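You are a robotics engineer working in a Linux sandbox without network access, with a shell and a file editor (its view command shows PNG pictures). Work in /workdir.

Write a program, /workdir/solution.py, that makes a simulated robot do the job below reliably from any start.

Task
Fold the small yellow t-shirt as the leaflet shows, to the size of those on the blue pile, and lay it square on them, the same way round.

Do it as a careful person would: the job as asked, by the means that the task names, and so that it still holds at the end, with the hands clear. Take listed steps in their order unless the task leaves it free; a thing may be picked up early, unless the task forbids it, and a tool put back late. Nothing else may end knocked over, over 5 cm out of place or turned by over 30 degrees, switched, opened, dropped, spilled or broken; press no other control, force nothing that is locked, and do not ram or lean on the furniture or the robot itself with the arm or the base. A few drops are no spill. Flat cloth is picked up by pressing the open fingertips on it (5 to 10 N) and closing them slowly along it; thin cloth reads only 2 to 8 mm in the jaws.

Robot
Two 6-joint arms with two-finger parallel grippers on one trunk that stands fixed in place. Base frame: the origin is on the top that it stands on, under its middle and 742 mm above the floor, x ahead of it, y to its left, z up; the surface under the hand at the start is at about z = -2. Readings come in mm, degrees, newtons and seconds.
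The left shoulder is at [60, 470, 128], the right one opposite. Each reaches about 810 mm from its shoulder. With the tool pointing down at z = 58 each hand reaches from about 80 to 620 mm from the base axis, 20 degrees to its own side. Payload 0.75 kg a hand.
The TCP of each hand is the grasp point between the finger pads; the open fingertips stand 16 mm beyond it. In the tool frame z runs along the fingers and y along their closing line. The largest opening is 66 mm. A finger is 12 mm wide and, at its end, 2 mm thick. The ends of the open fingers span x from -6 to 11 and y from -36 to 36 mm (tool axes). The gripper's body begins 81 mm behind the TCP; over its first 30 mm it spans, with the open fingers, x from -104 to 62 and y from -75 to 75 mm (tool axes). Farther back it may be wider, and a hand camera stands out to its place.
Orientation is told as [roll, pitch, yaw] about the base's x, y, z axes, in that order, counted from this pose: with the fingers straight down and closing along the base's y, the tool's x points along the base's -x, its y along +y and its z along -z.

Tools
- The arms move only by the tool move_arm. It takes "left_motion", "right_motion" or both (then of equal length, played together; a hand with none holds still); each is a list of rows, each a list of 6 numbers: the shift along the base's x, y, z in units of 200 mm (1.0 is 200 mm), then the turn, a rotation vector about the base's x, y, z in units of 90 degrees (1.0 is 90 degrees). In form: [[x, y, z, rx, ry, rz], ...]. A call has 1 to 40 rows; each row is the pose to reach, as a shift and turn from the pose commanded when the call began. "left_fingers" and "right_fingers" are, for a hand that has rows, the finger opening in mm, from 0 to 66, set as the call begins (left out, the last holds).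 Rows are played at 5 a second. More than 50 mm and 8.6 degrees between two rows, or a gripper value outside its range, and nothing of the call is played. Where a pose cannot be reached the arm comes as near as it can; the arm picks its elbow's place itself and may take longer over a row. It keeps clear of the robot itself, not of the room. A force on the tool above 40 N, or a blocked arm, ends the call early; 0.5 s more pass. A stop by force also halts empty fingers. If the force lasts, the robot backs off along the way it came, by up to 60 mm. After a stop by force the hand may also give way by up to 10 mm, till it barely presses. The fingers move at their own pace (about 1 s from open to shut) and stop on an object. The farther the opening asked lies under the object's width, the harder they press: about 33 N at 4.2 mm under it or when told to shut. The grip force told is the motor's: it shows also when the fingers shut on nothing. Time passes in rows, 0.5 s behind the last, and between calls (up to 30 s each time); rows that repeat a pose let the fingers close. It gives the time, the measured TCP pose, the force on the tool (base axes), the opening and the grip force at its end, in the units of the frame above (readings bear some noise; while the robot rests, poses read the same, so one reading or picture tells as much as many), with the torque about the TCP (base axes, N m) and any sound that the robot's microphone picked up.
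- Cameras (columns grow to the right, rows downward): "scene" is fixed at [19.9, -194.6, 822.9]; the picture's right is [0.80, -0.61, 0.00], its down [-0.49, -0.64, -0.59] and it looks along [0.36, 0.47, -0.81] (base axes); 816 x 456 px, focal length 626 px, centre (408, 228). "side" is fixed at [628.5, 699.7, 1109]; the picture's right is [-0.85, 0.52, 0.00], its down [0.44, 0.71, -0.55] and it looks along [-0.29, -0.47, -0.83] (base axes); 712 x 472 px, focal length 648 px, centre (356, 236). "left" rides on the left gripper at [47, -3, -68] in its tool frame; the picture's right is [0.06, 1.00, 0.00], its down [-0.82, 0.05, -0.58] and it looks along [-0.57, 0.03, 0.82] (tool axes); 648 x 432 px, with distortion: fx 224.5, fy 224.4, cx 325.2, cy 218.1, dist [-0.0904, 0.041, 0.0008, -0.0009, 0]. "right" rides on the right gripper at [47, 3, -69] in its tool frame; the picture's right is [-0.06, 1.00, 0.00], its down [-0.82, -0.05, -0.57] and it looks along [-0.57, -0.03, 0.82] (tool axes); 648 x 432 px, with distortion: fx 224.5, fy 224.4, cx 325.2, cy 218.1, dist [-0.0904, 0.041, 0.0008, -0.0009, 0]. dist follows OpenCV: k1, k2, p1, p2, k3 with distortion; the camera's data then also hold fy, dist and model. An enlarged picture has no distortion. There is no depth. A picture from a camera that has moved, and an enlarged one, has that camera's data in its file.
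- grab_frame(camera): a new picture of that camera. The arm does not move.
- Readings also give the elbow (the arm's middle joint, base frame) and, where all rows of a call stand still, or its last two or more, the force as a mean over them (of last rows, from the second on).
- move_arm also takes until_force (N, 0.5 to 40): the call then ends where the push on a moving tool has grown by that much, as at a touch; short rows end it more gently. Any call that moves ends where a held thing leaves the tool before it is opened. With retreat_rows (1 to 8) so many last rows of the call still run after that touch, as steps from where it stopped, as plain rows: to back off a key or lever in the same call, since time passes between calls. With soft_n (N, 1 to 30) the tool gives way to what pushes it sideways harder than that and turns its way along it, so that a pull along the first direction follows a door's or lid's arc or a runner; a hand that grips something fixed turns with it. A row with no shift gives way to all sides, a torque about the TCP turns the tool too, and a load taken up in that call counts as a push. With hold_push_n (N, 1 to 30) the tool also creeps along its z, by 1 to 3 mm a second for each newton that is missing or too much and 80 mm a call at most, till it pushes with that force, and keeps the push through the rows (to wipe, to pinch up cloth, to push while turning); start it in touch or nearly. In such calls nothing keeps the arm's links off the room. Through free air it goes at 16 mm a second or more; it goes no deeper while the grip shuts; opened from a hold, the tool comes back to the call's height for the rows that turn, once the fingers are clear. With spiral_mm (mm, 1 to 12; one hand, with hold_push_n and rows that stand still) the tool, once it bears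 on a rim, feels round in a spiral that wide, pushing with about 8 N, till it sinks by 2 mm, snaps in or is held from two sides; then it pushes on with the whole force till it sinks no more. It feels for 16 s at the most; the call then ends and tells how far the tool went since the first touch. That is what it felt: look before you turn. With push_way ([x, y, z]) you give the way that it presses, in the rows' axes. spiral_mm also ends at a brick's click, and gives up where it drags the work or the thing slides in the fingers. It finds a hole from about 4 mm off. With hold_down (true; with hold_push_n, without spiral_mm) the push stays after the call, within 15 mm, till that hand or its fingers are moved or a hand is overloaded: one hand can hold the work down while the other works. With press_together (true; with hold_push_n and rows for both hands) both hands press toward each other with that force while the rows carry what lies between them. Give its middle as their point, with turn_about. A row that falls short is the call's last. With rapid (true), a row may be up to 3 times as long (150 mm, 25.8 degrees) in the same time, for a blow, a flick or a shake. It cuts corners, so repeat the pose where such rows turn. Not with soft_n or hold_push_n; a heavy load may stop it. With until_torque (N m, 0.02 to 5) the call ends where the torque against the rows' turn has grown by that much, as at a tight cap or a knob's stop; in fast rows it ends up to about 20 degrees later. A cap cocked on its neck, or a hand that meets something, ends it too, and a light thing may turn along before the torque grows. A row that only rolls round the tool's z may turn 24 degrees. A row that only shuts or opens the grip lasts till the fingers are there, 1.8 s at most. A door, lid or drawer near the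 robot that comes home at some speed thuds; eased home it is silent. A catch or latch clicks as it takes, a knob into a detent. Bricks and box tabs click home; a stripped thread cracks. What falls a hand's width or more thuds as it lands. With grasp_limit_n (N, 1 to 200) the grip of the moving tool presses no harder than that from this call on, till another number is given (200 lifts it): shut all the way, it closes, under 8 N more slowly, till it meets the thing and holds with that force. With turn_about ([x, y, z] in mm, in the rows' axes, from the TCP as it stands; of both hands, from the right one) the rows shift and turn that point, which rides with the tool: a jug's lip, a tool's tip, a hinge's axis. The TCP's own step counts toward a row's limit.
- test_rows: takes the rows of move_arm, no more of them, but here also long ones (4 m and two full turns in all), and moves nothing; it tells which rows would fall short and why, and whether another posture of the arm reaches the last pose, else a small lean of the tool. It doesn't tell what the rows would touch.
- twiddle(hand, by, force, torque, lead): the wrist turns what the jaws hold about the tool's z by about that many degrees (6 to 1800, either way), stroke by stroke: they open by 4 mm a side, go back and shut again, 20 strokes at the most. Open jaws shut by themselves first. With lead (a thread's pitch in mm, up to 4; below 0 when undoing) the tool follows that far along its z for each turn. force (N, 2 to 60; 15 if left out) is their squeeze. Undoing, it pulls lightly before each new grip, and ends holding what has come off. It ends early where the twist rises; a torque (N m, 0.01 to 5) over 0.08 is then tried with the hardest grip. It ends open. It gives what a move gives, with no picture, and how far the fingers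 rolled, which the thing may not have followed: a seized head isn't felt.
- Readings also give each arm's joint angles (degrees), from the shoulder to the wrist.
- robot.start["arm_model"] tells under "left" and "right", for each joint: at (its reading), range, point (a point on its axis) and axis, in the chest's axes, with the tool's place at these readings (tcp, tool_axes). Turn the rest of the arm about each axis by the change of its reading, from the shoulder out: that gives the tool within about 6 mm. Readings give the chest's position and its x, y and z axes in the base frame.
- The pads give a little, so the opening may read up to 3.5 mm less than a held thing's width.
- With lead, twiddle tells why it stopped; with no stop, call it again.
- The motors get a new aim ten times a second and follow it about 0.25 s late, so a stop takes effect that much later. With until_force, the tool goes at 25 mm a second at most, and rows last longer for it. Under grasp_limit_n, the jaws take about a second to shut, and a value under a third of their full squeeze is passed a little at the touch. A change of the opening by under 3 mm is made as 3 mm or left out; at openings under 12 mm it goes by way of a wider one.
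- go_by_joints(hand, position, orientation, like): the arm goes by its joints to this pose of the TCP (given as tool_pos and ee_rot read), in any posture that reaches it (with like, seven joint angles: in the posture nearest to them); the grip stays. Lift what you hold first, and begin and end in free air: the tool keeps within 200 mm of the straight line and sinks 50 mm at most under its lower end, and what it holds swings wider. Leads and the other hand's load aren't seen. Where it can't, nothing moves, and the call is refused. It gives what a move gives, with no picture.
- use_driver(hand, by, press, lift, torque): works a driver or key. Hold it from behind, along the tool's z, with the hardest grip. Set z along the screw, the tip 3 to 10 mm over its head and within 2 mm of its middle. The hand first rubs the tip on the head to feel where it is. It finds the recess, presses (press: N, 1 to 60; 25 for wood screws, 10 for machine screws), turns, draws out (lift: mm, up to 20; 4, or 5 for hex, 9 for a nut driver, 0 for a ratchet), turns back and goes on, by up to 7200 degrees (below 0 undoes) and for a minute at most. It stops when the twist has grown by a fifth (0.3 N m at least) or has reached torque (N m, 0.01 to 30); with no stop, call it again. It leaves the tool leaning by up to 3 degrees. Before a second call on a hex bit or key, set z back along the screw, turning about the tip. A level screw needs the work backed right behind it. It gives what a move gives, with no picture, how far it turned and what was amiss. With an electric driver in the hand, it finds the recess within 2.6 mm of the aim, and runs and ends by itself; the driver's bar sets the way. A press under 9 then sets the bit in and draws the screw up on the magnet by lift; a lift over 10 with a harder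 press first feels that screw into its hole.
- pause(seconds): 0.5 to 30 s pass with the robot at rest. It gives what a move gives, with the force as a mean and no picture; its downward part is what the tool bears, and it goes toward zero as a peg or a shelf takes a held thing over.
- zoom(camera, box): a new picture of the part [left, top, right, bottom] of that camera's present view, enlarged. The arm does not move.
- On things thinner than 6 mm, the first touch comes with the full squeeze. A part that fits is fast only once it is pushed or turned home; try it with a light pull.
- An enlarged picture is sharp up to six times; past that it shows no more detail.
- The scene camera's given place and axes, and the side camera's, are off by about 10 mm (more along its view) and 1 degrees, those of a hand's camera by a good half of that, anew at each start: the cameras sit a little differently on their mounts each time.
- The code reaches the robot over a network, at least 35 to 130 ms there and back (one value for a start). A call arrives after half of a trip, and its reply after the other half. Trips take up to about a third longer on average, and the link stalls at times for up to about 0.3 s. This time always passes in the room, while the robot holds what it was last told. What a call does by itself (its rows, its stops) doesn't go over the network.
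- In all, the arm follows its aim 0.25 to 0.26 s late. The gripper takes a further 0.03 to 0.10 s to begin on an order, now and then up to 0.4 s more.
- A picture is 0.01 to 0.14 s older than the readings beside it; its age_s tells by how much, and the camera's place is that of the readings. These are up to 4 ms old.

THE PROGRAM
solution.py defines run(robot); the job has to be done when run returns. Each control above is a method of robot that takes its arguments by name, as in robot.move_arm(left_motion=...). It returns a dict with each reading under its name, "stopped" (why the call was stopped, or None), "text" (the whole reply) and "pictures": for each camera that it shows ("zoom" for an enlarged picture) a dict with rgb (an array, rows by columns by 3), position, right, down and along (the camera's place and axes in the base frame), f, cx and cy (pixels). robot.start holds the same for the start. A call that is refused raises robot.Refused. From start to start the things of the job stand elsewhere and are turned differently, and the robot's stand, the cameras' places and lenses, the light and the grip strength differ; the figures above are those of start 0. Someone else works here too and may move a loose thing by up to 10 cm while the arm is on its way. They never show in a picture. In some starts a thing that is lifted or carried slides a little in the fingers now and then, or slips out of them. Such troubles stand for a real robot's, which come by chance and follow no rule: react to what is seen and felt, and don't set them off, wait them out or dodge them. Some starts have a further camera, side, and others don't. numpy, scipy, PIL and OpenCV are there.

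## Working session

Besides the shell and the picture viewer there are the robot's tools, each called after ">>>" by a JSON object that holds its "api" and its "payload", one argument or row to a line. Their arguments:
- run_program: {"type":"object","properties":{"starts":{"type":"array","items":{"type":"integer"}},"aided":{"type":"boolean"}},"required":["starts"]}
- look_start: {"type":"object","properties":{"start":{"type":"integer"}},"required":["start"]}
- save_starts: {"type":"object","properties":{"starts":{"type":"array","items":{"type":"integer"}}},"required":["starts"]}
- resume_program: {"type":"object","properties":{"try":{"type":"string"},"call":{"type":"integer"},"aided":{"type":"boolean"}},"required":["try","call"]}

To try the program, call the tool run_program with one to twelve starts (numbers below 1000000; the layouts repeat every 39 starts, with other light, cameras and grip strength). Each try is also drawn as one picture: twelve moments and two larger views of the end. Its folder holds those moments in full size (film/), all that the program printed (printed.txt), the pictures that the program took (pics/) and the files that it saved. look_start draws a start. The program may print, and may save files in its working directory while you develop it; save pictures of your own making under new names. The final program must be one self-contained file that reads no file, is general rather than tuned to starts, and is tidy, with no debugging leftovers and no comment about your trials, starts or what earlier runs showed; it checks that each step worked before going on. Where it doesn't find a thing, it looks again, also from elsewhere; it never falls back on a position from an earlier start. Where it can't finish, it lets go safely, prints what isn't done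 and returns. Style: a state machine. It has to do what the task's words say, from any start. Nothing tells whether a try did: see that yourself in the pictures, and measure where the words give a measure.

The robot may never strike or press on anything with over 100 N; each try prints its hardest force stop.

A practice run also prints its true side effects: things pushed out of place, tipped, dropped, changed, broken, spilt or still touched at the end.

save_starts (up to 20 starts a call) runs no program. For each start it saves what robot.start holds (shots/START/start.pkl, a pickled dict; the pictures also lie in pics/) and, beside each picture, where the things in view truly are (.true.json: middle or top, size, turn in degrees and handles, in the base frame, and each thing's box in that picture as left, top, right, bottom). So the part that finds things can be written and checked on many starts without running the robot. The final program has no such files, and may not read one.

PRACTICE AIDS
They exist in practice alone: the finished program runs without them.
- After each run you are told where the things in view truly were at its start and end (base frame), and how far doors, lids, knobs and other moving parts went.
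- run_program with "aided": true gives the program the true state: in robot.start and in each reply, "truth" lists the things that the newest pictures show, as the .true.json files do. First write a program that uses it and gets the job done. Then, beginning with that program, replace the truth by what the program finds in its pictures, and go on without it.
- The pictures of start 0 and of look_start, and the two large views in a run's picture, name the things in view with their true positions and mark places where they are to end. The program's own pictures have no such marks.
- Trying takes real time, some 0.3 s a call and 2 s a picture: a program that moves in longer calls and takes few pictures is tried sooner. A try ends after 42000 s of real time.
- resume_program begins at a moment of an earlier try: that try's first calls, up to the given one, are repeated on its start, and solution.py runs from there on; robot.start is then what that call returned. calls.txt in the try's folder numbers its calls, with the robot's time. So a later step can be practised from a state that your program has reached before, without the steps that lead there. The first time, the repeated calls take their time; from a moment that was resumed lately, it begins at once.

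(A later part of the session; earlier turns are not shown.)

```bash
cd /workdir && ls && wc -l src/*.py && cat mk.sh && cat exp/e12.py && cat exp/par.py && cat exp/rest.py exp/devjob.py exp/devtail.py
```

```text
chain.py
crop.py
dev.py
ed.py
exp
fake.py
fk.sh
folds.py
geo.py
looksel.py
mk.sh
mont.py
pick.py
pics
replay.py
rowm.py
runs
sh.sh
shots
solution.py
src
src_014
src_016
src_017
src_018
src_019
src_020
src_021
st.py
start0
summ.py
tr.py
v
zo.py
    62 src/10_head.py
    88 src/20_kin.py
   126 src/30_view.py
   135 src/40_calib.py
   176 src/45_plan.py
    94 src/50_arms.py
   133 src/60_cloth.py
   124 src/65_room.py
   201 src/70_hands.py
   130 src/75_places.py
   752 src/80_job.py
  2021 total
#!/bin/sh
cat src/[0-9]*.py exp/par.py exp/rest.py exp/$1.py exp/devjob.py exp/devtail.py > solution.py
STARTS=[1366,1369,1371,1376,1377,1385,1370,1388,1395,1372,1367,1382]
class Dev(Par):
    def __init__(s,r):
        global MOST_ROUNDS; MOST_ROUNDS=8
        Par.__init__(s,r); k=STARTS.index(START) if START in STARTS else 0
        s.END=[22,42][k%2]; s.BEYOND=[-2,-7][k%2]; s.SLOPE=[.1,.22][(k//2)%2]; s.HEM_SHORT=[58,66,62][k%3]
        note('NOTE end',s.END,'slope',s.SLOPE,'short',s.HEM_SHORT)
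    def take_off(s): return s.finish
    def recover(s,state,t):
        n=Par.recover(s,state,t)
        if state.__name__ in('uncurl','square_up'): return s.check_pile
        return s.finish if state.__name__ in('check_pile','carry_to_pile') else None if state.__name__=='finish' else n

class Par(Job):
    SIDE_FOLD=Fold(32,.5,18,50); HEM_FOLD=Fold(32,.6,30,50); CARRY_OPENING=52; TOUCH=-25; BEYOND=-2; END=25
    HEM_SHORT=62; SQUARE=7; BEHIND=58; SLOPE=.17; LEAVE=((0,15),(10,35),(15,70))
    def snap2(s):
        note('  tools',*[(np.int_(100*s.arms.pose(h)[1][:,2]),np.int_(100*s.arms.pose(h)[1][:,1])) for h in HANDS]); [s.hands.view(h) for h in HANDS if s.HANDSNAP]
    HANDSNAP=False; HEM_INSET=11; HEM_SLANT=np.pi/4; HEM_LEAN=.4
    def snap(s):
        s.snap2(); s.robot.shirt(); note('  on pile',[np.int_([*s.pile.frame.local(s.hands.tips(h)),s.hands.tips(h)[2]-s.pile_top]) for h in HANDS])
    def blk(s,name,b,ref=None,*more):
        note('BLOCK',name,np.int_(b.frame.origin if ref is None else ref.local(b.frame.origin)),round(wrap(b.frame.angle-(ref.angle if ref else 0))/DEG,1),np.int_(b[1:]),*more)
    def profile(s,name,frame,us):
        u,v=frame.local(s.sight.cloth.rim).T
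        note('NOTE',name,*[np.int_([f(v[abs(u-x)<6],initial=0) for x in us]) for f in (np.max,np.min)],np.int_([u.min(),u.max()]))
    def find_folded(s):
        try: return Job.find_folded(s)
        finally: s.profile('side %s'%np.int_(s.folded),s.hem,(10,60,130,200,270,330,380))
    def fold_hem(s):
        try: return Job.fold_hem(s)
        finally: hasattr(s,'strip') and s.blk('strip',s.strip)
    def make_way(s,*a):
        f=s.hem; r=Job.make_way(s,*a); g=s.hem
        if r: note('NOTE slide',np.int_(f.origin),round(f.angle/DEG),'to',np.int_(g.origin),round(g.angle/DEG))
        return r
    def carry_to_pile(s):
        try: return Job.carry_to_pile(s)
        finally: hasattr(s,'packet') and s.blk('packet',s.packet)
    def look_at_pile(s):
        Job.look_at_pile(s); note('NOTE pile',*s.blue())
    def blue(s):
        return np.int_([*middle_of(s.pile),s.pile.frame.angle/DEG]),*[np.int_([*t['centre'][:2],t['yaw']+90]) for t in sorted(getattr(s.robot,'truth',[]),key=lambda t:-t['centre'][2]) if 'blue' in t['name']]
    def check_pile(s):
        try: n=Job.check_pile(s)
        finally: s.show(s.sight.image)
        s.blk('laid',s.packet,s.pile.frame,*s.blue(),[round(t['top_z']-s.pile_top) for t in s.robot.truth if 'yellow' in t['name']],n.__name__); return n
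import re as _re
def restore(s,run):
    d='/workdir/runs/'+run; cal=_pk.load(open(d+'/cal.pkl','rb')); s.arms.errors,s.hands.white,s.hands.fingers=cal[:3]
    t=[l for l in open(d+'/notes.txt') if l.startswith('places')][-1].replace('np.float64','').replace('None','0 0 0'); x=[float(v) for v in _re.findall(r'-?\d+\.?\d*',t[t.index('level'):])]
    s.hands.level=dict(left=x[0],right=x[1]); s.planner.table=(x[0]+x[1])/2
    s.pile=Block(Frame(np.array(x[2:4])-x[5]/2*heading(x[4]*DEG),x[4]*DEG),*x[5:9]); s.pile_top=x[9]; s.planner.things['pile']=pile_box(s.pile,s.pile_top+5)
    s.set_leaflet(Frame(x[10:12],x[12]*DEG) if x[10] else None); s.far_edge=Frame((600 if x[10] else 450,0),0.); s.choose_places()
    for h in HANDS:
        p,A=s.arms.command[h]; s.arms.doubt[h]=5.

class DevLog(Dev):
    def show(s,im):
        n=s.robot.n; cv2.imwrite(f'o{n:03d}.png',np.uint8(np.clip(im[::-1,::-1,::-1]*210,0,255))[30:470,40:-60]); keep(f'o{n:03d}',(s.robot.shirt(),np.float16(im)))
    def look(s,*a):
        c=Dev.look(s,*a); s.show(s.sight.image); return c
    def choose_places(s):
        Dev.choose_places(s); note('places',{k:(v[0].frame.origin,round(v[0].frame.angle/DEG),round(v[0].cost,1)) for k,v in s.places.items()},'level',s.hands.level,'pile',s.pile.frame.place((s.pile.length/2,0)),round(s.pile.frame.angle/DEG),np.array([*s.pile[1:],s.pile_top]),'leaflet',s.leaflet and (s.leaflet.origin,round(s.leaflet.angle/DEG)))
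        keep('cal',(s.arms.errors,s.hands.white,s.hands.fingers,None))
    def assess(s):
        n=Dev.assess(s); h,l=find_hem(s.sight.cloth); note('ROUND',s.rounds,'area',int(s.sight.cloth.area),'like',round(l,2),'len',h and h.local(s.sight.cloth.rim).max(0),'print',h and s.print_shows(),'->',n.__name__); return n
    def recover(s,state,t):
        note('TROUBLE',state.__name__,t,_tb.format_exc().split('\n')[3:-2:2] if isinstance(t,NoWay) else ''); return Dev.recover(s,state,t)
def run(robot): DevLog(robot).run()

# ======== development only
import pickle as _pk, time as _tm, os as _os, sys as _sys, traceback as _tb
np.set_printoptions(precision=1,suppress=True,linewidth=220)
START=int(_os.getcwd().split('start')[-1].split('_')[0]) if 'start' in _os.getcwd() else 0
_LOG=[]
def note(*a):
    with open('notes.txt','a') as f: print(*a,file=f)
def keep(name,obj): _pk.dump(obj,open(name+'.pkl','wb'))
class Proxy:
    def __init__(s,r): s.r=r; s.start=r.start; s.Refused=r.Refused; s.t0=_tm.time(); s.truth=r.start.get('truth',[]); s.n=0
    def __getattr__(s,name):
        def call(**kw):
            o=getattr(s.r,name)(**kw); s.n+=1
            pics=o.get('pictures') or {}
            for c,p in pics.items(): cv2.imwrite(f'c{s.n:03d}_{c}.png',np.ascontiguousarray(p['rgb'][...,::-1]),[cv2.IMWRITE_PNG_COMPRESSION,1])
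            _LOG.append((name,kw,{**o,'pictures':{c:{k:v for k,v in p.items() if k!='rgb'} for c,p in pics.items()}}))
            if o.get('truth'): s.truth=o['truth']
            if name=='move_arm':
                hs=[h for h in HANDS if h+'_motion' in kw]
                note(f"#{s.n} {o['time']:.1f}s/{_tm.time()-s.t0:.0f} rows {len(kw[hs[0]+'_motion'])}",*[f"{h[0]}:{read_pose(o,h)[0].round().astype(int)} F{np.array(o[h+'_ft_force'])} w{o[h+'_gripper_width']}/{o[h+'_finger_force']:.0f}" for h in hs],(o['stopped'] or '')[:70])
                for l in o['text'].split('\n'):
                    if not any(k in l for k in('left_','right_','chest','time:','joints allow','stopped in')): note('   !!',l)
            elif pics: note(f'#{s.n} pic',*pics)
            return o
        return call
    def shirt(s):
        for t in s.truth:
            if 'yellow' in t['name']:
                note('  truth own',np.int_(t['own_corners']).tolist(),'neck',t['neck'],'open',t['lies_open'],'top',t['top_z'],{k:v for k,v in t.items() if k not in('own_corners','neck','lies_open','top_z','name','centre','corners','box')}); return t
_run=run
def run(robot):
    p=Proxy(robot)
    try: _run(p)
    except Exception: note(_tb.format_exc()); print(_tb.format_exc()[-90:])
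    finally: keep('log',_LOG)
```

```bash
cd /workdir && sed -n 1,420p src/80_job.py
```

```text
# ---------------------------------------------------------------- the job

# The left hand's poses for the first look (the right's are mirrored): place, yaw, lean and its bearing.
FIRST_LOOKS = [((230, 250, 380), 0, 0, 0), ((290, 230, 330), 70, 10, 0), ((185, 235, 330), -60, 3, 0),
               ((220, 170, 280), -110, 10, 0), ((200, 200, 300), 0, 18, 90), ((170, 190, 280), 110, 10, 0),
               ((200, 190, 200), 30, 20, 0), ((230, 190, 300), 0, -12, 0)]
MOST_ROUNDS = 12

Sight = namedtuple("Sight", "cloth image views")
Grasp = namedtuple("Grasp", "point ridge")

# Laying the shirt down with two hands: the fingers' opening for the pinch, the widest gap between the
# hands, how far the shirt hangs down, how much of it is trailed out flat, and the fingers' lean at the end.
Lay = namedtuple("Lay", "opening gap hang trail lean")
SPREAD, FLAT = Lay(36, 470, 310, 310, 0.0), Lay(32, 298, 410, 415, 0.4)

# A fold: the fingers' opening, the arc's rise as a share of its radius, and the height and the opening
# at which the fingers let go.
Fold = namedtuple("Fold", "opening rise height release")


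def first_possible(attempt, options):
    """What the attempt gives for the first of the options that the arms can do."""
    for option in options:
        try:
            return attempt(option)
        except NoWay:
            continue
    raise NoWay("the arms can do it in none of the ways")


def abreast(middle, across, gap, z, ridges, strict, lean=(0.0, 0.0)):
    """Stops for two hands that hold an edge between them; across is the bearing from right to left."""
    return {hand: Stop(at_height(middle + SIDE[hand] * gap / 2 * heading(across), z), ridges[hand] + across, strict,
                       False, lean) for hand in HANDS}


def by_hand(stops):
    return {hand: [pair[hand] for pair in stops] for hand in stops[0]}


def leftward(v):
    """The bearing of the line from the right hand to the left, counted so that it passes through +y."""
    return np.pi / 2 + wrap(bearing(v) - np.pi / 2)


class Job:
    """The state machine. Each state is a method that does one step, checks it and names the next state."""

    def __init__(self, robot):
        self.robot, self.hands = robot, Hands(robot)
        self.planner, self.arms = self.hands.planner, self.hands.arms
        self.leaflet = self.leaflet_home = self.pile = self.sight = self.hem = None
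        self.pile_top, self.far_edge, self.rounds = 0.0, Frame((600, 0), 0.0), 0
        self.room, self.places, self.steps, self.failures = None, {}, [], 0
        self.last_held, self.last_lay, self.tail, self.folded = [], None, None, []
        self.undone = "the shirt is not spread out"

    def run(self):
        state = self.look_around
        while state:
            if state != self.assess:
                self.steps.append(state)
            try:
                following = state()
                state, self.failures = following, self.failures * (state == self.assess)
            except (Trouble, self.robot.Refused) as trouble:
                state, self.failures = self.recover(state, trouble), self.failures + 1

    # ------------------------------------------------------------ getting to know the table

    def look_from(self, looks, take):
        views = []
        for point, yaw, lean, toward in looks:
            ways = {}
            for hand in HANDS:
                place = np.multiply(point, [1, SIDE[hand], 1])
                outward = azimuth(hand, place)
                axes = tool_axes(outward + SIDE[hand] * yaw * DEG, lean * DEG, outward + SIDE[hand] * toward * DEG)
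                ways[hand] = [inverse(hand, place, axes)]
            self.hands.go(ways, OPEN, step=80)
            views += [take(hand) for hand in HANDS]
        return views

    def look_around(self):
        """Calibrates the hands' cameras, and finds the leaflet, the pile and the table."""
        hands = self.hands
        views = self.look_from(FIRST_LOOKS, self.arms.view)
        for hand in HANDS:
            own = [view for view in views if view.hand == hand]
            hands.fingers[hand], hands.white[hand] = finger_mask(own), table_white(own)
            for view in own:
                view.clear, view.white = ~grown(hands.fingers[hand], 3), hands.white[hand]
        errors, points = calibrate(views, hands.fingers)
        if len(points) < 50:
            raise Trouble("the pictures do not agree")
        self.arms.errors = errors
        for view in views:
            view.correct(errors[view.hand])
        self.pile = find_pile(views, 30.0)
        self.pile_top = self.pile and height_of(self.pile, points)
        if self.pile_top is None:
            raise Trouble("the pile is not found")
        self.set_leaflet(find_leaflet(views, points, 0.0))
        self.look_at_pile()
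        self.feel_table(is_yellow(mosaic(views, ROOM, 10.0)))
        self.set_leaflet(find_leaflet(views, points, self.planner.table))
        if self.leaflet is None:
            self.far_edge = find_far_edge(views, self.planner.table)
        return self.make_room

    def set_leaflet(self, frame):
        """Without a leaflet ahead, the hands keep out of the unseen room behind the robot."""
        self.leaflet = frame
        self.planner.things["leaflet"] = (leaflet_box(frame, self.planner.table) if frame else
                                          Box(np.array([-300, 0, 120]), np.eye(3), (200, 400, 150)))

    def set_pile(self, pile):
        self.pile, self.planner.things["pile"] = pile, pile_box(pile, self.pile_top + 5)

    def look_at_pile(self):
        for most_dent in (15, 15, 40):
            known = self.places and self.pile
            pile = (find_pile([self.view_of_pile()], self.pile_top, known)
                    or find_pile(self.look_from(FIRST_LOOKS[:4], self.hands.view), self.pile_top, known))
            if pile:
                moved = norm(middle_of(pile) - middle_of(self.pile))
                self.set_pile(pile)
                if moved < 25 and pile.dent < most_dent:
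                    return
        raise Trouble("the pile is not found")

    def watch_pile(self, views):
        """Chooses the places anew if these views show all of the pile, and somewhere else."""
        with contextlib.suppress(Trouble):
            pile = find_pile(views, self.pile_top, self.pile)
            whole = pile and max(abs(pile.length - self.pile.length), abs(pile.width - self.pile.width), pile.dent) < 18
            if whole and norm(middle_of(pile) - middle_of(self.pile)) > 20:
                self.set_pile(self.pile._replace(frame=pile.frame))
                self.choose_places()

    def view_of_pile(self):
        middle = at_height(middle_of(self.pile), self.pile_top)
        nearer = "left" if middle[1] > 0 else "right"

        def view(option):
            hand, distance, quarters = option
            posture = looking(hand, middle, distance, self.pile.frame.angle + quarters * np.pi / 2)
            if self.planner.clearance(hand, body(hand, posture, OPEN)) < 15:
                raise NoWay("no room for the camera")
            self.hands.travel({hand: [posture], OTHER[hand]: [parked(OTHER[hand])]}, OPEN)
            return self.hands.view(hand)

        return first_possible(view, itertools.product((nearer, OTHER[nearer]), (400, 360, 320), (1, -1, 0, 2)))

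    def feel_table(self, shirt):
        """Each hand touches the bare table at a free spot."""
        room = Places(self.planner, Frame((370, 0), 0.0))
        free = np.minimum.reduce([room.tall, room.low + 30, ROOM.cell * ndimage.distance_transform_edt(~shirt) + 30])
        ways = {}
        for hand in HANDS:
            score = np.minimum(free, 90) - 0.1 * norm(ROOM.xy - [260, SIDE[hand] * 190])
            spot = ROOM.xy.reshape(-1, 2)[np.argmax(score - 100 * (SIDE[hand] * ROOM.xy[..., 1] < 110))]
            ways[hand] = [Stop(at_height(spot, self.pile_top - 30), azimuth(hand, spot), 1.0, True)]
        self.hands.press({hand: path[0] for hand, path in self.hands.plan_anew(ways, 30)[0].items()}, 30)
        self.hands.level = {hand: self.hands.tips(hand)[2] for hand in HANDS}
        self.planner.table = np.mean(list(self.hands.level.values()))
        self.hands.nudge(dict.fromkeys(HANDS, 80 * UP))

    def choose_places(self):
        self.room = Places(self.planner, self.far_edge)
        collar_far = self.pile.frame.along[0] < 0
        self.places = {"rope": self.room.for_rope(), "spread": self.room.for_spread(collar_far),
                       "flat": self.room.for_flat(collar_far, self.pile.frame.origin[1] > 0)}

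    def make_room(self):
        """Sets the leaflet back for the time being if the shirt could not lie flat before it."""
        self.choose_places()
        if self.leaflet:
            now, back, cost = self.leaflet, Frame((515, self.leaflet.origin[1]), 0.0), self.places["flat"][0].cost
            self.set_leaflet(back)
            self.choose_places()
            self.set_leaflet(now)
            if cost - self.places["flat"][0].cost > 0.8:
                self.leaflet_home = self.leaflet_home or now
                self.slide_leaflet(back)
            self.choose_places()
        return self.assess

    def look_at_leaflet(self):
        views = []
        for looks in ([FIRST_LOOKS[4], FIRST_LOOKS[6], FIRST_LOOKS[7]], FIRST_LOOKS[:3]):
            views += self.look_from(looks, self.hands.view)
            frame = find_leaflet(views, points_in_space(views), self.planner.table)
            if frame:
                return self.set_leaflet(frame)
        raise Trouble("the leaflet is not found")

    def slide_leaflet(self, goal):
        """Takes the leaflet by its two side edges and slides it there, or as far as it goes lightly."""
        frames = [Frame(x[:2], x[2]) for x in np.linspace([*self.leaflet.origin, self.leaflet.angle],
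                                                          [*goal.origin, goal.angle], 5)]

        def way(hand, dip, skew, roll):
            finger = turn([0, 0, SIDE[hand] * skew]) @ [0, -SIDE[hand] * np.cos(dip), -np.sin(dip)]
            side = roll * unit(np.cross([1, 0, 0], finger))
            tool = np.column_stack([side, np.cross(finger, side), finger])
            path = []
            for frame, back in [(frames[0], 95), *((frame, 0) for frame in frames), (frames[-1], 70)]:
                card = spin(2, frame.angle) @ spin(1, CARD_LEAN)
                point = card @ ([0, SIDE[hand] * (CARD_HALF_WIDTH - 32), 105] - back * finger)
                path.append(inverse(hand, at_height(frame.origin, self.planner.table) + point, card @ tool))
            path = np.array(path)
            gap = self.planner.clearance(hand, body(hand, path[:1], 50)).min()
            return (min(joint_room(path).min(), 0.2) - 0.3 * skew - 0.02 * max(0, 10 - gap)
                    - 0.1 * abs(np.diff(path, axis=0)).max()), path

        paths = {hand: max((way(hand, dip * DEG, skew * DEG, roll) for dip in (22, 32) for skew in (0, 8, 16, 24)
                            for roll in (1, -1)), key=lambda found: found[0])[1] for hand in HANDS}
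        paths = {hand: np.clip(path, JOINT_LOW, JOINT_HIGH) for hand, path in paths.items()}
        self.hands.travel({hand: [shifted(hand, path[0], [-90, 0, 70]), path[0]] for hand, path in paths.items()}, 56)
        try:
            self.hands.go({hand: path[1:2] for hand, path in paths.items()}, step=20)
            self.hands.nudge(dict.fromkeys(HANDS, 0), 0, grasp_limit_n=14)
            held = self.leaflet.local(self.hands.middle())
            self.hands.go({hand: path[2:-1] for hand, path in paths.items()}, step=20, until_force=13)
            angle = bearing(self.hands.tips("left") - self.hands.tips("right")) - np.pi / 2
            self.set_leaflet(Frame(Frame(self.hands.middle(), angle).place(-held), angle))
        finally:
            self.hands.nudge(dict.fromkeys(HANDS, 0), 50, grasp_limit_n=200)
            self.hands.go({hand: [shifted(hand, self.arms.joints(hand), extra - 75 * self.arms.aim(hand)[1][:, 2])
                                  for extra in ([0, 0, 0], [-100, 0, 80])] for hand in HANDS})
        self.hands.travel({hand: [parked(hand)] for hand in HANDS}, OPEN)
        self.look_at_leaflet()

    # ------------------------------------------------------------ spreading the shirt out

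    def look(self, height=4.0):
        """The shirt from above, looked for farther afield if it is not in the middle."""
        views, aside = [], -40 * np.sign(self.pile.frame.origin[1])
        for x, y in ((245, 155), (330, 400), (180, 170)):
            self.hands.travel({hand: [looking(hand, np.array([x, aside + SIDE[hand] * y, 0]), 450,
                                              -SIDE[hand] * np.pi / 2)] for hand in HANDS}, OPEN)
            views += [self.hands.view(hand) for hand in HANDS]
            mask, seen = self.shirt_in(views, self.planner.table + height)
            if mask.sum() > 4000 and ((grown(mask, 3) & ~seen).sum() < 50 or len(views) == 6):
                self.sight = Sight(Outline(MAP, mask), mosaic(views, MAP, self.planner.table + height), views)
                self.watch_pile(views)
                return self.sight.cloth
        raise Trouble("the shirt is not found")

    def shirt_in(self, views, z):
        """The cells of the map that are yellow in all the views that show them well, and those shown."""
        mask, seen = True, False
        for view in views:
            image, clear = view.colours(MAP, z)
            clear &= unit(view.position - at_height(MAP.xy, z))[..., 2] > 0.62
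            mask, seen = mask & (is_yellow(image) | ~clear), seen | clear
        if self.leaflet:
            u, v = np.moveaxis(self.leaflet.local(MAP.xy), -1, 0)
            mask &= (u < 70) | (abs(v) > 1.3 * CARD_HALF_WIDTH)
        return grown(ndimage.binary_fill_holes(grown(largest_part(grown(mask & seen, -1)), 7)), -6), seen

    def print_shows(self, below=np.inf):
        """Whether the print on the chest shows, no farther from the hem than this."""
        inner = grown(self.sight.cloth.mask, -4) & (self.hem.local(MAP.xy)[..., 0] < below)
        foreign = ~is_yellow(self.sight.image) & (self.sight.image[..., 2] > 0.22)
        return grown(inner & foreign, -1).sum() > 25

    def assess(self):
        """Looks at how the shirt lies and chooses the step that opens it further."""
        self.rounds += 1
        if self.rounds > MOST_ROUNDS:
            return self.finish
        self.undone, self.folded = "the shirt is not spread out", []
        cloth = self.look()
        self.hem, likeness = find_hem(cloth)
        if self.failures > 1:
            return self.string_out
        if likeness < 0.77 or cloth.area < 85000:
            if likeness > 0.62 and self.stitches_show() and self.steps[-3:].count(self.lay_by_hem) < 2:
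                return self.lay_by_hem
            return self.spread_by_ends if self.far_pairs() else self.string_out
        right_way_round = self.hem.along @ self.pile.frame.along < 0
        if self.print_shows(self.hem.local(cloth.rim)[:, 0].max() - 40) == right_way_round:
            return self.turn_over
        if right_way_round and self.lies_flat():
            return self.assess if self.make_way(need_of_side(self.pile_side(), False), 4.0) else self.fold_side
        return self.spread_by_sleeves if self.steps[-2:] == [self.lay_by_hem] * 2 else self.lay_by_hem

    def stitches_show(self):
        """Whether a darker line runs inside the edge taken for the hem."""
        cloth = self.sight.cloth
        u, v = self.hem.local(cloth.points).T
        depth = np.where((u < 45) & (abs(v) < 120), cloth.field[cloth.mask], 0)
        green = self.sight.image[cloth.mask][:, 1]
        shade = np.log([np.median(np.r_[green[abs(depth - inset) < 1.5], 0] + 0.02) for inset in range(6, 28, 2)])
        return ((shade[:-6] + shade[6:]) / 2 - shade[3:-3]).max() > 0.04

    def lies_flat(self):
        """Whether the shoulders lie where they should, as far as they are on the table."""
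        shoulders = self.hem.place(both_sides(along_polyline(HALF_BODY[1:], 15)))
        over_edge = np.maximum(0, self.far_edge.local(shoulders)[:, 0])
        return (self.sight.cloth.depth(shoulders) + over_edge).min() > -25

    def ground(self, hand, point, reach=8):
        """The height of what cloth lies on around this point: the table, the pile or an arm's foot plate."""
        boxes = [self.planner.things["pile"], *(box for box in ROBOT_PARTS if box.half[2] < 20)]
        return max([self.hands.level[hand], *(box.middle[2] + box.half[2] for box in boxes
                                              if box_distance(box, at_height(point, box.middle[2])) < reach)])

    def on_cloth(self, hand, grasp, strict=1.0, lean=(0.0, 0.0)):
        return Stop(at_height(grasp.point, self.ground(hand, grasp.point)), grasp.ridge, strict, True, lean)

    def pinch(self, paths, opening):
        cloth = self.sight.cloth
        nearest = {hand: cloth.rim[norm(cloth.rim - forward(hand, path[0])[0][:2]).argmin()]
                   for hand, path in paths.items()}
        return self.hands.pinch(paths, opening, {hand: cloth.inward(point)[0] for hand, point in nearest.items()})

    def corner(self, tip):
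        inward = self.sight.cloth.inward(tip)[0]
        inset = min((14, 26, 38), key=lambda inset: self.crowded(tip + inset * inward) + 3 * inset)
        return Grasp(tip + inset * inward, bearing(inward))

    def crowded(self, point):
        room = min(ROOM.sample(np.minimum(self.room.tall, self.room.low), point),
                   *(norm(point - SHOULDER[hand][:2]) - 150 for hand in HANDS))
        return min(200.0, 5 * max(0.0, 22 - room))

    def sleeve_tips(self):
        """The outermost corners of the sleeves, by the hand on whose side they lie."""
        cloth, hem = self.sight.cloth, self.hem
        sides = {hand: SIDE[hand] * np.sign(hem.across[1]) for hand in HANDS}
        return {hand: self.corner(cloth.farthest(side * hem.across + 0.4 * hem.along, hem.place((300, side * 200)), 130))
                for hand, side in sides.items()}

    def far_pairs(self):
        """Pairs of sharp corners so far apart that they are ends of the shirt, other than those last held."""
        pairs, least = [], 375 if self.last_lay else 410
        corners = [(self.corner(tip), share) for tip, share in self.sight.cloth.tips()]
        for (a, share_a), (b, share_b) in itertools.permutations(corners, 2):
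            span, leftness = norm(a.point - b.point), unit(a.point - b.point)[1]
            again = sum(min(norm(a.point - held), norm(b.point - held)) < 70 for held in self.last_held) == 2
            if span > least and not again and leftness > -0.2:
                cost = 400 * (share_a + share_b) + self.crowded(a.point) + self.crowded(b.point) - span - 20 * leftness
                pairs.append((cost, {"left": a, "right": b}))
        return [pair for _, pair in sorted(pairs, key=lambda found: found[0])]

    def rope_stops(self, hand, start, ridge, place):
        """Lifts the shirt clear from the start and draws it out along the table."""
        side = place.left * SIDE[hand]
        reach = place.frame.place((0, -270 * side)) - SHOULDER[hand][:2]
        too_far = max(0.0, norm(reach) - 615)
        top = at_height(SHOULDER[hand][:2] + reach - too_far * unit(reach), 535)
        end = at_height(place.frame.place((0, (too_far + 265) * side)), 40)
        self.last_held, self.last_lay, self.tail = [], None, top[:2]
        return [Stop(point, ridge, 0.02) for point in [*between(start, top, 7), top, *between(top, end, 9)]]

    def hang_from(self, grasps):
        """Hangs the shirt from the first of these corners in reach and lays it down lengthwise, away from the pile."""
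        first = "left" if self.pile.frame.origin[1] < 0 else "right"

        def plan(option):
            grasp, hand, place = option
            down = self.on_cloth(hand, grasp, 0.5)
            above = down.point + 70 * UP
            stops = [down, Stop(above, grasp.ridge, 0.5), *self.rope_stops(hand, above, grasp.ridge, place)]
            return self.hands.plan_anew({hand: stops}, 36)[0]

        paths = first_possible(plan, itertools.product(grasps, (first, OTHER[first]), self.places["rope"][:3]))
        self.hands.go(self.pinch(paths, 36), step=70)
        self.hands.let_go(paths)
        return self.assess

    def string_out(self):
        """Takes the corner that sticks out most, or that hung lowest, so that an end of the shirt comes out."""
        cloth = self.sight.cloth
        tips = sorted(cloth.tips(), key=lambda tip: self.crowded(self.corner(tip[0]).point) + (
            -norm(tip[0] - cloth.core()) if self.tail is None else 300 * tip[1] + norm(tip[0] - self.tail)))
        return self.hang_from([self.corner(tip) for tip, _ in tips[max(0, self.failures - 2):] + tips])

    def turn_over(self):
        """Takes the sleeve next to the pile over to the other side, which turns the shirt face down."""
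        return self.hang_from([self.sleeve_tips()["left" if self.pile.frame.origin[1] > 0 else "right"]])

    def lay_stops(self, place, ridges, gap, lay):
        """Lowers the hanging shirt so that it trails behind the hands and ends flat at the place."""
        flat = max(24, lay.hang - lay.trail + 20)
        track = [*np.linspace((lay.trail + 50, lay.hang + 50), (38, flat), 10), (8, 9)]
        pairs = [abreast(place.frame.place((u, 0)), leftward(place.left * place.frame.across), gap,
                         self.planner.table + z, ridges, 0.1 if z > 150 else 1.0, lay.lean * place.frame.along * (z < 150))
                 for u, z in track]
        for hand, stop in itertools.chain(*(pair.items() for pair in pairs)):
            stop.point[2] = max(stop.point[2], self.ground(hand, stop.point, 25) + 9)
        return pairs

    def plan_lift(self, grasps, place, gap, lay, lean=(0.0, 0.0)):
        """Plans the whole of picking up two corners, drawing them apart and laying the shirt at the place."""
        line = grasps["left"].point - grasps["right"].point
        start = np.r_[grasps["right"].point + line / 2, leftward(line), min(gap, norm(line)), 70]
        end = np.r_[place.frame.place((lay.trail + 20, 0)), leftward(place.left * place.frame.across), gap, lay.hang + 50]
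        ridges = {hand: grasps[hand].ridge - start[2] for hand in HANDS}
        shares = np.linspace(0, 1, 7)[:, None] ** [1.6, 1.6, 1.3, 1, 0.8]
        stops = [{hand: self.on_cloth(hand, grasps[hand], 1.0, lean) for hand in HANDS}]
        stops += [abreast(x[:2], *x[2:], ridges, 0.1) for x in start + shares * (end - start)]
        stops += self.lay_stops(place, ridges, lay.gap, lay)
        paths = self.hands.plan_anew(by_hand(stops), lay.opening)[0]
        return {hand: path[:9] for hand, path in paths.items()}, ridges, place

    def lay_down(self, place, ridges, gap, lay):
        stops = self.lay_stops(place, ridges, gap, lay)
        self.hands.go(self.hands.plan_on(by_hand(stops)), step=60)
        self.hands.settle({hand: stop.point for hand, stop in stops[-1].items()})
        self.last_held = [self.hands.tips(hand)[:2] for hand in HANDS]
        self.last_lay, self.tail = lay, place.frame.place((lay.trail + 100, 0))
        self.hands.let_go(HANDS)
        return self.assess
```

```bash
cd /workdir && sed -n 420,760p src/80_job.py
```

```text
    def spread_by_ends(self):
        return self.spread(self.far_pairs()[:4])

    def spread_by_sleeves(self):
        return self.spread([self.sleeve_tips()])

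    def spread(self, pairs):
        """Hangs the shirt between the first of these pairs of corners in reach and lays it down broadside."""
        def plan(option):
            grasps, place = option
            return self.plan_lift(grasps, place, min(norm(grasps["left"].point - grasps["right"].point) - 15, 420), SPREAD)

        try:
            paths, ridges, place = first_possible(plan, itertools.product(pairs, self.places["spread"][:8]))
        except NoWay:
            return self.string_out
        paths = self.pinch(paths, SPREAD.opening)
        self.hands.go({hand: [*path[:-1], 0.85 * path[-2] + 0.15 * path[-1]] for hand, path in paths.items()}, step=70)
        self.hands.draw_apart({hand: path[-1] for hand, path in paths.items()})
        return self.lay_down(place, ridges, min(self.hands.gap() + 2, SPREAD.gap), SPREAD)

    def lay_by_hem(self):
        """Hangs the shirt from the hem's corners and lays it flat, the same side up."""
        cloth, hem, grasps = self.sight.cloth, self.hem, {}
        for hand in HANDS:
            side = SIDE[hand] * np.sign(hem.across[1])
            outward = unit(side * hem.across - hem.along)
            corner = cloth.farthest(outward, hem.place((0, side * HALF_HEM)), 45)
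            grasps[hand] = Grasp(corner - self.HEM_INSET * outward, hem.angle + side * self.HEM_SLANT)
        try:
            paths, ridges, place = first_possible(
                lambda place: self.plan_lift(grasps, place, FLAT.gap - 20, FLAT, self.HEM_LEAN * hem.along), self.places["flat"][:5])
        except NoWay:
            return self.spread_by_sleeves
        paths = self.pinch(paths, FLAT.opening)
        gap = min(self.hands.gap() + 12, FLAT.gap)
        self.hands.go({hand: path[:-1] for hand, path in paths.items()}, step=70)
        return self.lay_down(place, ridges, gap, FLAT)

    # ------------------------------------------------------------ folding

    def arc(self, hand, start, end, fold, ridge):
        """Stops that take a pinched edge over from start to end."""
        half, level = (end - start) / 2, self.hands.level[hand]
        return [Stop(at_height(start + half * (1 - np.cos(angle)),
                               level + fold.height * angle / np.pi + (35 + fold.rise * norm(half)) * np.sin(angle)),
                     ridge, 1.0, False, (0.6 * np.cos(angle) - 0.3) * unit(half)) for angle in between(0, np.pi, 8)]

    def share_out(self, points, way, opening):
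        """Joint paths for the easiest way to share out these points among the hands."""
        plans = []
        for hands in itertools.permutations(HANDS, len(points)):
            try:
                paths, cost = self.hands.plan_anew({hand: way(hand, point) for hand, point in zip(hands, points)}, opening)
            except NoWay:
                continue
            plans.append((cost, {hand: paths[hand] for hand in hands}))
        if not plans:
            raise NoWay("the hands cannot get at the shirt where it lies")
        return min(plans, key=lambda plan: plan[0])[1]

    def plan_fold(self, moves, way, fold):
        ridge = bearing(normal(way))
        paths = self.share_out(moves, lambda hand, move: [
            self.on_cloth(hand, Grasp(move[0], ridge), 3.0), *self.arc(hand, *move, fold, ridge)], fold.opening)
        return paths, dict(zip(paths, moves))

    def fold_over(self, options, way, fold):
        """Folds the cloth that way by the first of these sets of moves, from where to where, that is in reach."""
        hands = self.hands
        paths, moves = first_possible(lambda moves: self.plan_fold(moves, way, fold), options)
        self.pinch(paths, fold.opening)
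        arcs = {}
        for hand, (start, end) in moves.items():
            miss = hands.tips(hand)[:2] - start
            arcs[hand] = self.arc(hand, start + miss, end + miss - 2 * (miss @ way) * way, fold, hands.ridge(hand))
        hands.go(hands.plan_on(arcs), step=35)
        hands.settle({hand: stops[-1].point for hand, stops in arcs.items()})
        self.snap2()
        hands.let_uncurl(paths, fold.release, way)

    def draw(self, now, goal, low, high):
        """Draws what lies between these corners of a frame to the goal, pressed at two places of its leading edge."""
        middle = (low + high) / 2
        way = unit(now.local(goal.place(middle)) - middle)
        rim = along_polyline([low, (high[0], low[1]), high, (low[0], high[1]), low], 4)
        ahead, aside = (rim - middle) @ way, (rim - middle) @ normal(way)
        frames = [Frame(x[:2], x[2]) for x in np.linspace(
            [*now.place(middle), now.angle], [*goal.place(middle), now.angle + wrap(goal.angle - now.angle)], 4)]

        track = np.stack([frame.place(rim - middle) for frame in frames], 1)
        ahead -= 8 * (short_of(35, self.room.low, track) + short_of(30, self.room.tall, track))

        def plan(back):
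            spots = [rim[np.argmax(ahead - 4 * abs(aside - side * max(64, 0.76 * aside.max())))] - middle - back * way
                     for side in (1, -1)]
            return self.share_out(spots, lambda hand, spot: [
                self.on_cloth(hand, Grasp(frame.place(spot + k * np.sign(spot @ normal(way)) * normal(way)),
                                          frame.angle + bearing(way)), 0.2) for k, frame in enumerate(frames)], 36)

        self.hands.drag(first_possible(plan, (0, 35)), 36)

    def make_way(self, need, worth=0.7):
        """Draws the shirt to where the next step has more room, if there is such a place."""
        goal = self.room.better(self.hem, need, worth)
        if goal is None:
            return False
        try:
            self.draw(self.hem, goal, need.body.min(0) + (25, 28), need.body.max(0) - (50, 28))
        except NoWay:
            return False
        self.hem = goal
        return True

    def pile_side(self):
        return np.sign(self.hem.local(self.pile.frame.origin)[1])

    def cuff(self, side):
        """Where to pinch the sleeve's end, clear of the things around it."""
        cloth = self.sight.cloth
        u, v = self.hem.local(cloth.rim).T
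        room = ROOM.sample(np.minimum(self.room.tall, self.room.low + 10), cloth.rim)
        return cloth.inside(cloth.rim[np.argmax(side * v - 0.2 * abs(u - 335)
                                                - 1.5 * np.maximum(0, 22 - room))], 10)

    def side_move(self, point, side):
        """From a place on the side or its sleeve to its mirror image, a little outward to keep the edge taut."""
        u, v = self.hem.local(point)
        along, slack = (10, 38 + max(0, abs(v) - 205) / 2) if u > 200 else (-4, 31)
        return point, self.hem.place((u + along, side * (self.pile.width + slack) - v))

    def fold_side(self):
        """Folds one side in by the hem's corner and the cuff, beginning with the side next to the pile."""
        self.undone = "the sides are not folded in"
        cloth, hem = self.sight.cloth, self.hem
        side = -self.folded[0] if self.folded else self.pile_side()
        corner = self.side_move(cloth.inside(hem.place((28, side * HALF_HEM)), 8), side)
        sleeve = np.linspace(self.cuff(side), hem.place((335, side * 150)), 4)
        self.fold_over([[self.side_move(point, side), corner] for point in sleeve], -side * hem.across, self.SIDE_FOLD)
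        self.folded.append(side)
        return self.check_side

    def find_folded(self):
        """Finds the shirt's frame anew from its creases and its straight edges."""
        cloth = self.look(7)
        rim = [along_polyline([(0, -60), (0, 60)], 12)]
        for side in (1, -1):
            v, end = (self.pile.width / 2, 380) if side in self.folded else (HALF_HEM + 3, 220)
            rim.append(along_polyline([(20, side * v), (end, side * v)], 12))
        self.hem, depths = cloth.fit(self.hem, np.concatenate(rim), 1.0)
        if np.median(abs(depths)) > 8:
            raise Trouble("the side did not fold straight")
        return cloth

    def check_side(self):
        cloth = self.find_folded()
        u, v = self.hem.local(cloth.rim).T
        if (self.folded[-1] * v).max() > self.pile.width / 2 + 22 and self.steps[-4:].count(self.tuck_in) < 2:
            return self.tuck_in
        if self.make_way(NEED_OF_HEM if len(self.folded) == 2 else need_of_side(-self.folded[0], True)):
            self.find_folded()
        return self.fold_hem if len(self.folded) == 2 else self.fold_side

    def tuck_in(self):
        """Lays in what still sticks out on the side just folded."""
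        cloth, side = self.sight.cloth, self.folded[-1]
        point = cloth.inside(cloth.rim[np.argmax(side * self.hem.local(cloth.rim)[:, 1])], 8)
        u = self.hem.local(point)[0]
        end = self.hem.place((325, -35 * side) if u > 270 else (u, 35 * side))
        self.fold_over([[(point, end)]], -side * self.hem.across, self.SIDE_FOLD)
        return self.check_side

    def fold_hem(self):
        self.undone = "the hem is not folded up"
        cloth, hem, moves = self.sight.cloth, self.hem, []
        self.strip = fit_block(cloth, self.hem.angle)
        u, v = hem.local(cloth.rim).T
        at_hem, at_collar = v[u < 25], v[abs(u - 360) < 10]
        half = np.clip(np.ptp(at_hem) / 2 - 16, 58, 68)
        for side in (1, -1):
            start = cloth.inside(hem.place((0, (at_hem.min() + at_hem.max()) / 2 + side * half)), 9)
            moves.append((start, hem.place((np.clip(u.max(), 424, 436) - self.HEM_SHORT - hem.local(start)[0],
                                            (at_collar.min() + at_collar.max()) / 2 + side * (half + 4)))))
        self.fold_over([moves], hem.along, self.HEM_FOLD)
        self.make_way(NEED_OF_PACKET)
        return self.carry_to_pile

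    # ------------------------------------------------------------ laying it on the pile

    def carry_stops(self, packet, held):
        """Stops that hang the packet up by these two places of its frame and lay it on the pile the other side up."""
        pile, top, frame = self.pile.frame, self.pile_top, packet.frame
        left = np.sign(frame.across[1])
        first, last = leftward(left * frame.across), leftward(-left * pile.across)
        (hang, off), (uneven, gap) = np.mean(held, 0), held[0] - held[1]
        gap, ridges, high, stops = max(122, abs(gap) - 3), dict.fromkeys(HANDS, 0.0), top + hang + 35, []
        for share in (0.15, 0.45, 0.75, 1):
            stops.append(abreast(frame.place((hang - 0.7 * hang * share ** 1.5, off)), first, gap, high * share,
                                 ridges, 2.0, (0.8 * share - 0.6) * frame.along))
        begin, end = frame.place((0.3 * hang, off)), pile.place((self.TOUCH, -off))
        for x in between([*begin, first], [*end, last], 5):
            clear_of_mast = np.sqrt(max(0, 1 - (x[1] / 210) ** 2)) * 150
            stops.append(abreast(np.array([max(x[0], clear_of_mast or x[0]), x[1]]), x[2], gap, high, ridges, 2.0,
                                 -0.5 * pile.along))
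        for share in np.linspace(0, 1, 8):
            u = self.TOUCH + (hang + self.BEYOND - self.TOUCH) * share
            z = top + hang - 5 - (hang - 5 - self.END) * share ** 1.25
            stops.append(abreast(pile.place((u, -off)), last, gap, z, ridges, 3.0, -0.6 * pile.along))
        for pair, lying in zip(stops, np.r_[np.zeros(9), np.linspace(0, 1, 8)]):
            for hand, stop in pair.items():
                stop.point[:] += (SIDE[hand] * uneven / 2 * at_height(lying * pile.along, 1 - lying)
                                  + (self.hands.level[hand] - self.planner.table) * UP)
        return by_hand(stops)

    def carry_to_pile(self):
        """Hangs the packet from all layers of its collar end, which keeps its folds shut, and lays it on the pile."""
        self.look_at_pile()
        hands, cloth = self.hands, self.look(10)
        packet = self.packet = fit_block(cloth, self.hem.angle)
        if not self.has_size(packet, 12, 22):
            raise Trouble("the folds did not give the pile's size")
        self.undone = "the shirt is not on the pile"
        frame, opening = packet.frame, np.clip(packet.length - 174, self.CARRY_OPENING, OPEN)
        u, v = frame.local(cloth.rim).T

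        def plan(across):
            held = np.array([(u[abs(v - place) < 8].max(initial=packet.length - 35) + 6 - opening, place)
                             for place in np.sign(frame.across[1]) * np.array(across)])
            grips = {hand: Stop(at_height(frame.place(place + (opening / 2, 0)), hands.level[hand] + 4),
                                frame.angle + np.pi / 2, 3.0, True, slope=-0.15 * frame.along)
                     for hand, place in zip(HANDS, held)}
            ways = self.carry_stops(packet, held)
            return hands.plan_anew({hand: [grips[hand]._replace(yaw=way[0].yaw), *way] for hand, way in ways.items()},
                                   opening)[0]

        paths = first_possible(plan, [(64, -64), (69, -69), (40, -70), (70, -40)])
        paths = hands.pinch(paths, opening, dict.fromkeys(HANDS, -frame.along))
        ways = self.carry_stops(packet, frame.local([
            hands.tips(hand) + opening / 2 * hands.jaws_toward(hand, -frame.along) for hand in HANDS]))
        for begin, end, step in ((0, 10, 45), (10, 17, 30)):
            hands.go({hand: [shifted(hand, q, stop.point - forward(hand, q)[0])
                             for q, stop in zip(path[begin:end], ways[hand][begin:])]
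                      for hand, path in paths.items()}, step=step)
            hands.settle({hand: way[end - 1].point for hand, way in ways.items()}, 3)
            self.snap()
        hands.let_uncurl(HANDS, OPEN, self.pile.frame.along)
        return self.check_pile

    def has_size(self, packet, longer, margin):
        return max(abs(packet.length - longer - self.pile.length), abs(packet.width - self.pile.width),
                   1.5 * packet.bulge) < margin

    def check_pile(self):
        """Measures the shirt on the pile and chooses what is still to be put right."""
        view, z = self.view_of_pile(), self.pile_top + 20
        self.sight = Sight(Outline(MAP, convex(self.shirt_in([view], z)[0])), mosaic([view], MAP, z), [view])
        self.set_pile(pile_under(view, self.pile, self.pile_top))
        packet = self.packet = fit_block(self.sight.cloth, self.pile.frame.angle)
        since = list(itertools.takewhile(lambda step: step != self.carry_to_pile, reversed(self.steps)))
        if not self.print_shows() or not self.has_size(packet, -10, 35):
            return self.take_off
        if self.uncurl not in since:
            return self.uncurl
        off = abs(self.pile.frame.local(corners_of(packet)) - self.pile.frame.local(corners_of(self.pile))).max()
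        if off > self.SQUARE and since.count(self.square_up) < 2:
            return self.square_up
        self.undone = None
        return self.finish

    def on_packet(self, local, slope):
        """A stop for pressing on the shirt on the pile with the jaws lengthwise."""
        frame = self.packet.frame
        return Stop(at_height(frame.place(local), self.pile_top + 12), frame.angle + np.pi / 2, 3.0, True,
                    slope=slope * frame.along)

    def uncurl(self):
        """Holds the chest down with one finger of each hand and strokes the collar end flat with the other."""
        hands, along = self.hands, self.packet.frame.along
        paths = first_possible(lambda across: self.share_out(
            across, lambda hand, v: [self.on_packet((self.packet.length - self.BEHIND, v), self.SLOPE)], 40), [(60, -60), (0,), (45,), (-45,)])
        hands.press({hand: path[0] for hand, path in paths.items()}, 12)
        hands.keep_one_finger(paths, OPEN, along)
        self.arms.play({hand: [shifted(hand, self.arms.joints(hand), at_height(on * along, rise))
                               for on, rise in self.LEAVE] for hand in paths})
        return self.check_pile

    def square_up(self):
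        """Takes the shirt by its folded end and draws that to the pile's end."""
        hands, frame = self.hands, self.packet.frame
        paths = first_possible(lambda across: self.share_out([across], lambda hand, v: [self.on_packet((12, v), 0.0)], 36),
                               (0, 30, -30, 55, -55))
        hands.press({hand: path[0] for hand, path in paths.items()}, 36)
        hands.keep_one_finger(paths, 0, frame.along)
        shift = self.pile.frame.place(((self.pile.length - self.packet.length) / 2, 0)) - frame.origin
        goals = {hand: hands.tips(hand) + at_height(shift, 14.0) for hand in paths}
        hands.nudge({hand: (give(hand, goal) + 16) * UP for hand, goal in goals.items()})
        hands.settle(goals, 4)
        hands.let_uncurl(paths, 40, -frame.along)
        return self.check_pile

    def take_off(self):
        """Lifts the shirt off the pile to fold it anew."""
        self.undone, self.tail = "the shirt is not folded neatly", None
        return self.string_out

    # ------------------------------------------------------------ ending

    def recover(self, state, trouble):
        """Puts down whatever is held and gets the hands clear, so that the job can go on from a new look."""
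        print("%s: %s" % (state.__name__, str(trouble)[:60]))
        hands = self.hands
        try:
            holders = sorted((hand for hand in hands.holding if self.arms.opening(hand) >= 0.5),
                             key=lambda hand: SIDE[hand] * self.pile.frame.origin[1])[:1]
            hands.holding = set(holders)
            hands.let_go([hand for hand in HANDS if hand not in holders])
            for hand in holders:
                hands.travel({OTHER[hand]: [parked(OTHER[hand])]})
                hands.go(first_possible(lambda place: hands.plan_on(
                    {hand: self.rope_stops(hand, hands.tips(hand) + 30 * UP, 0.0, place)}), self.places["rope"][:4]), step=70)
                hands.let_go([hand])
        except (Trouble, self.robot.Refused):
            hands.holding = set()
            self.arms.play({hand: [shifted(hand, self.arms.joints(hand), 40 * UP)] for hand in HANDS}, 30)
        return self.assess if self.places else None

    def finish(self):
        if self.leaflet_home:
            self.look_at_leaflet()
            self.slide_leaflet(self.leaflet_home)
        self.hands.travel({hand: [parked(hand)] for hand in HANDS}, OPEN)
```

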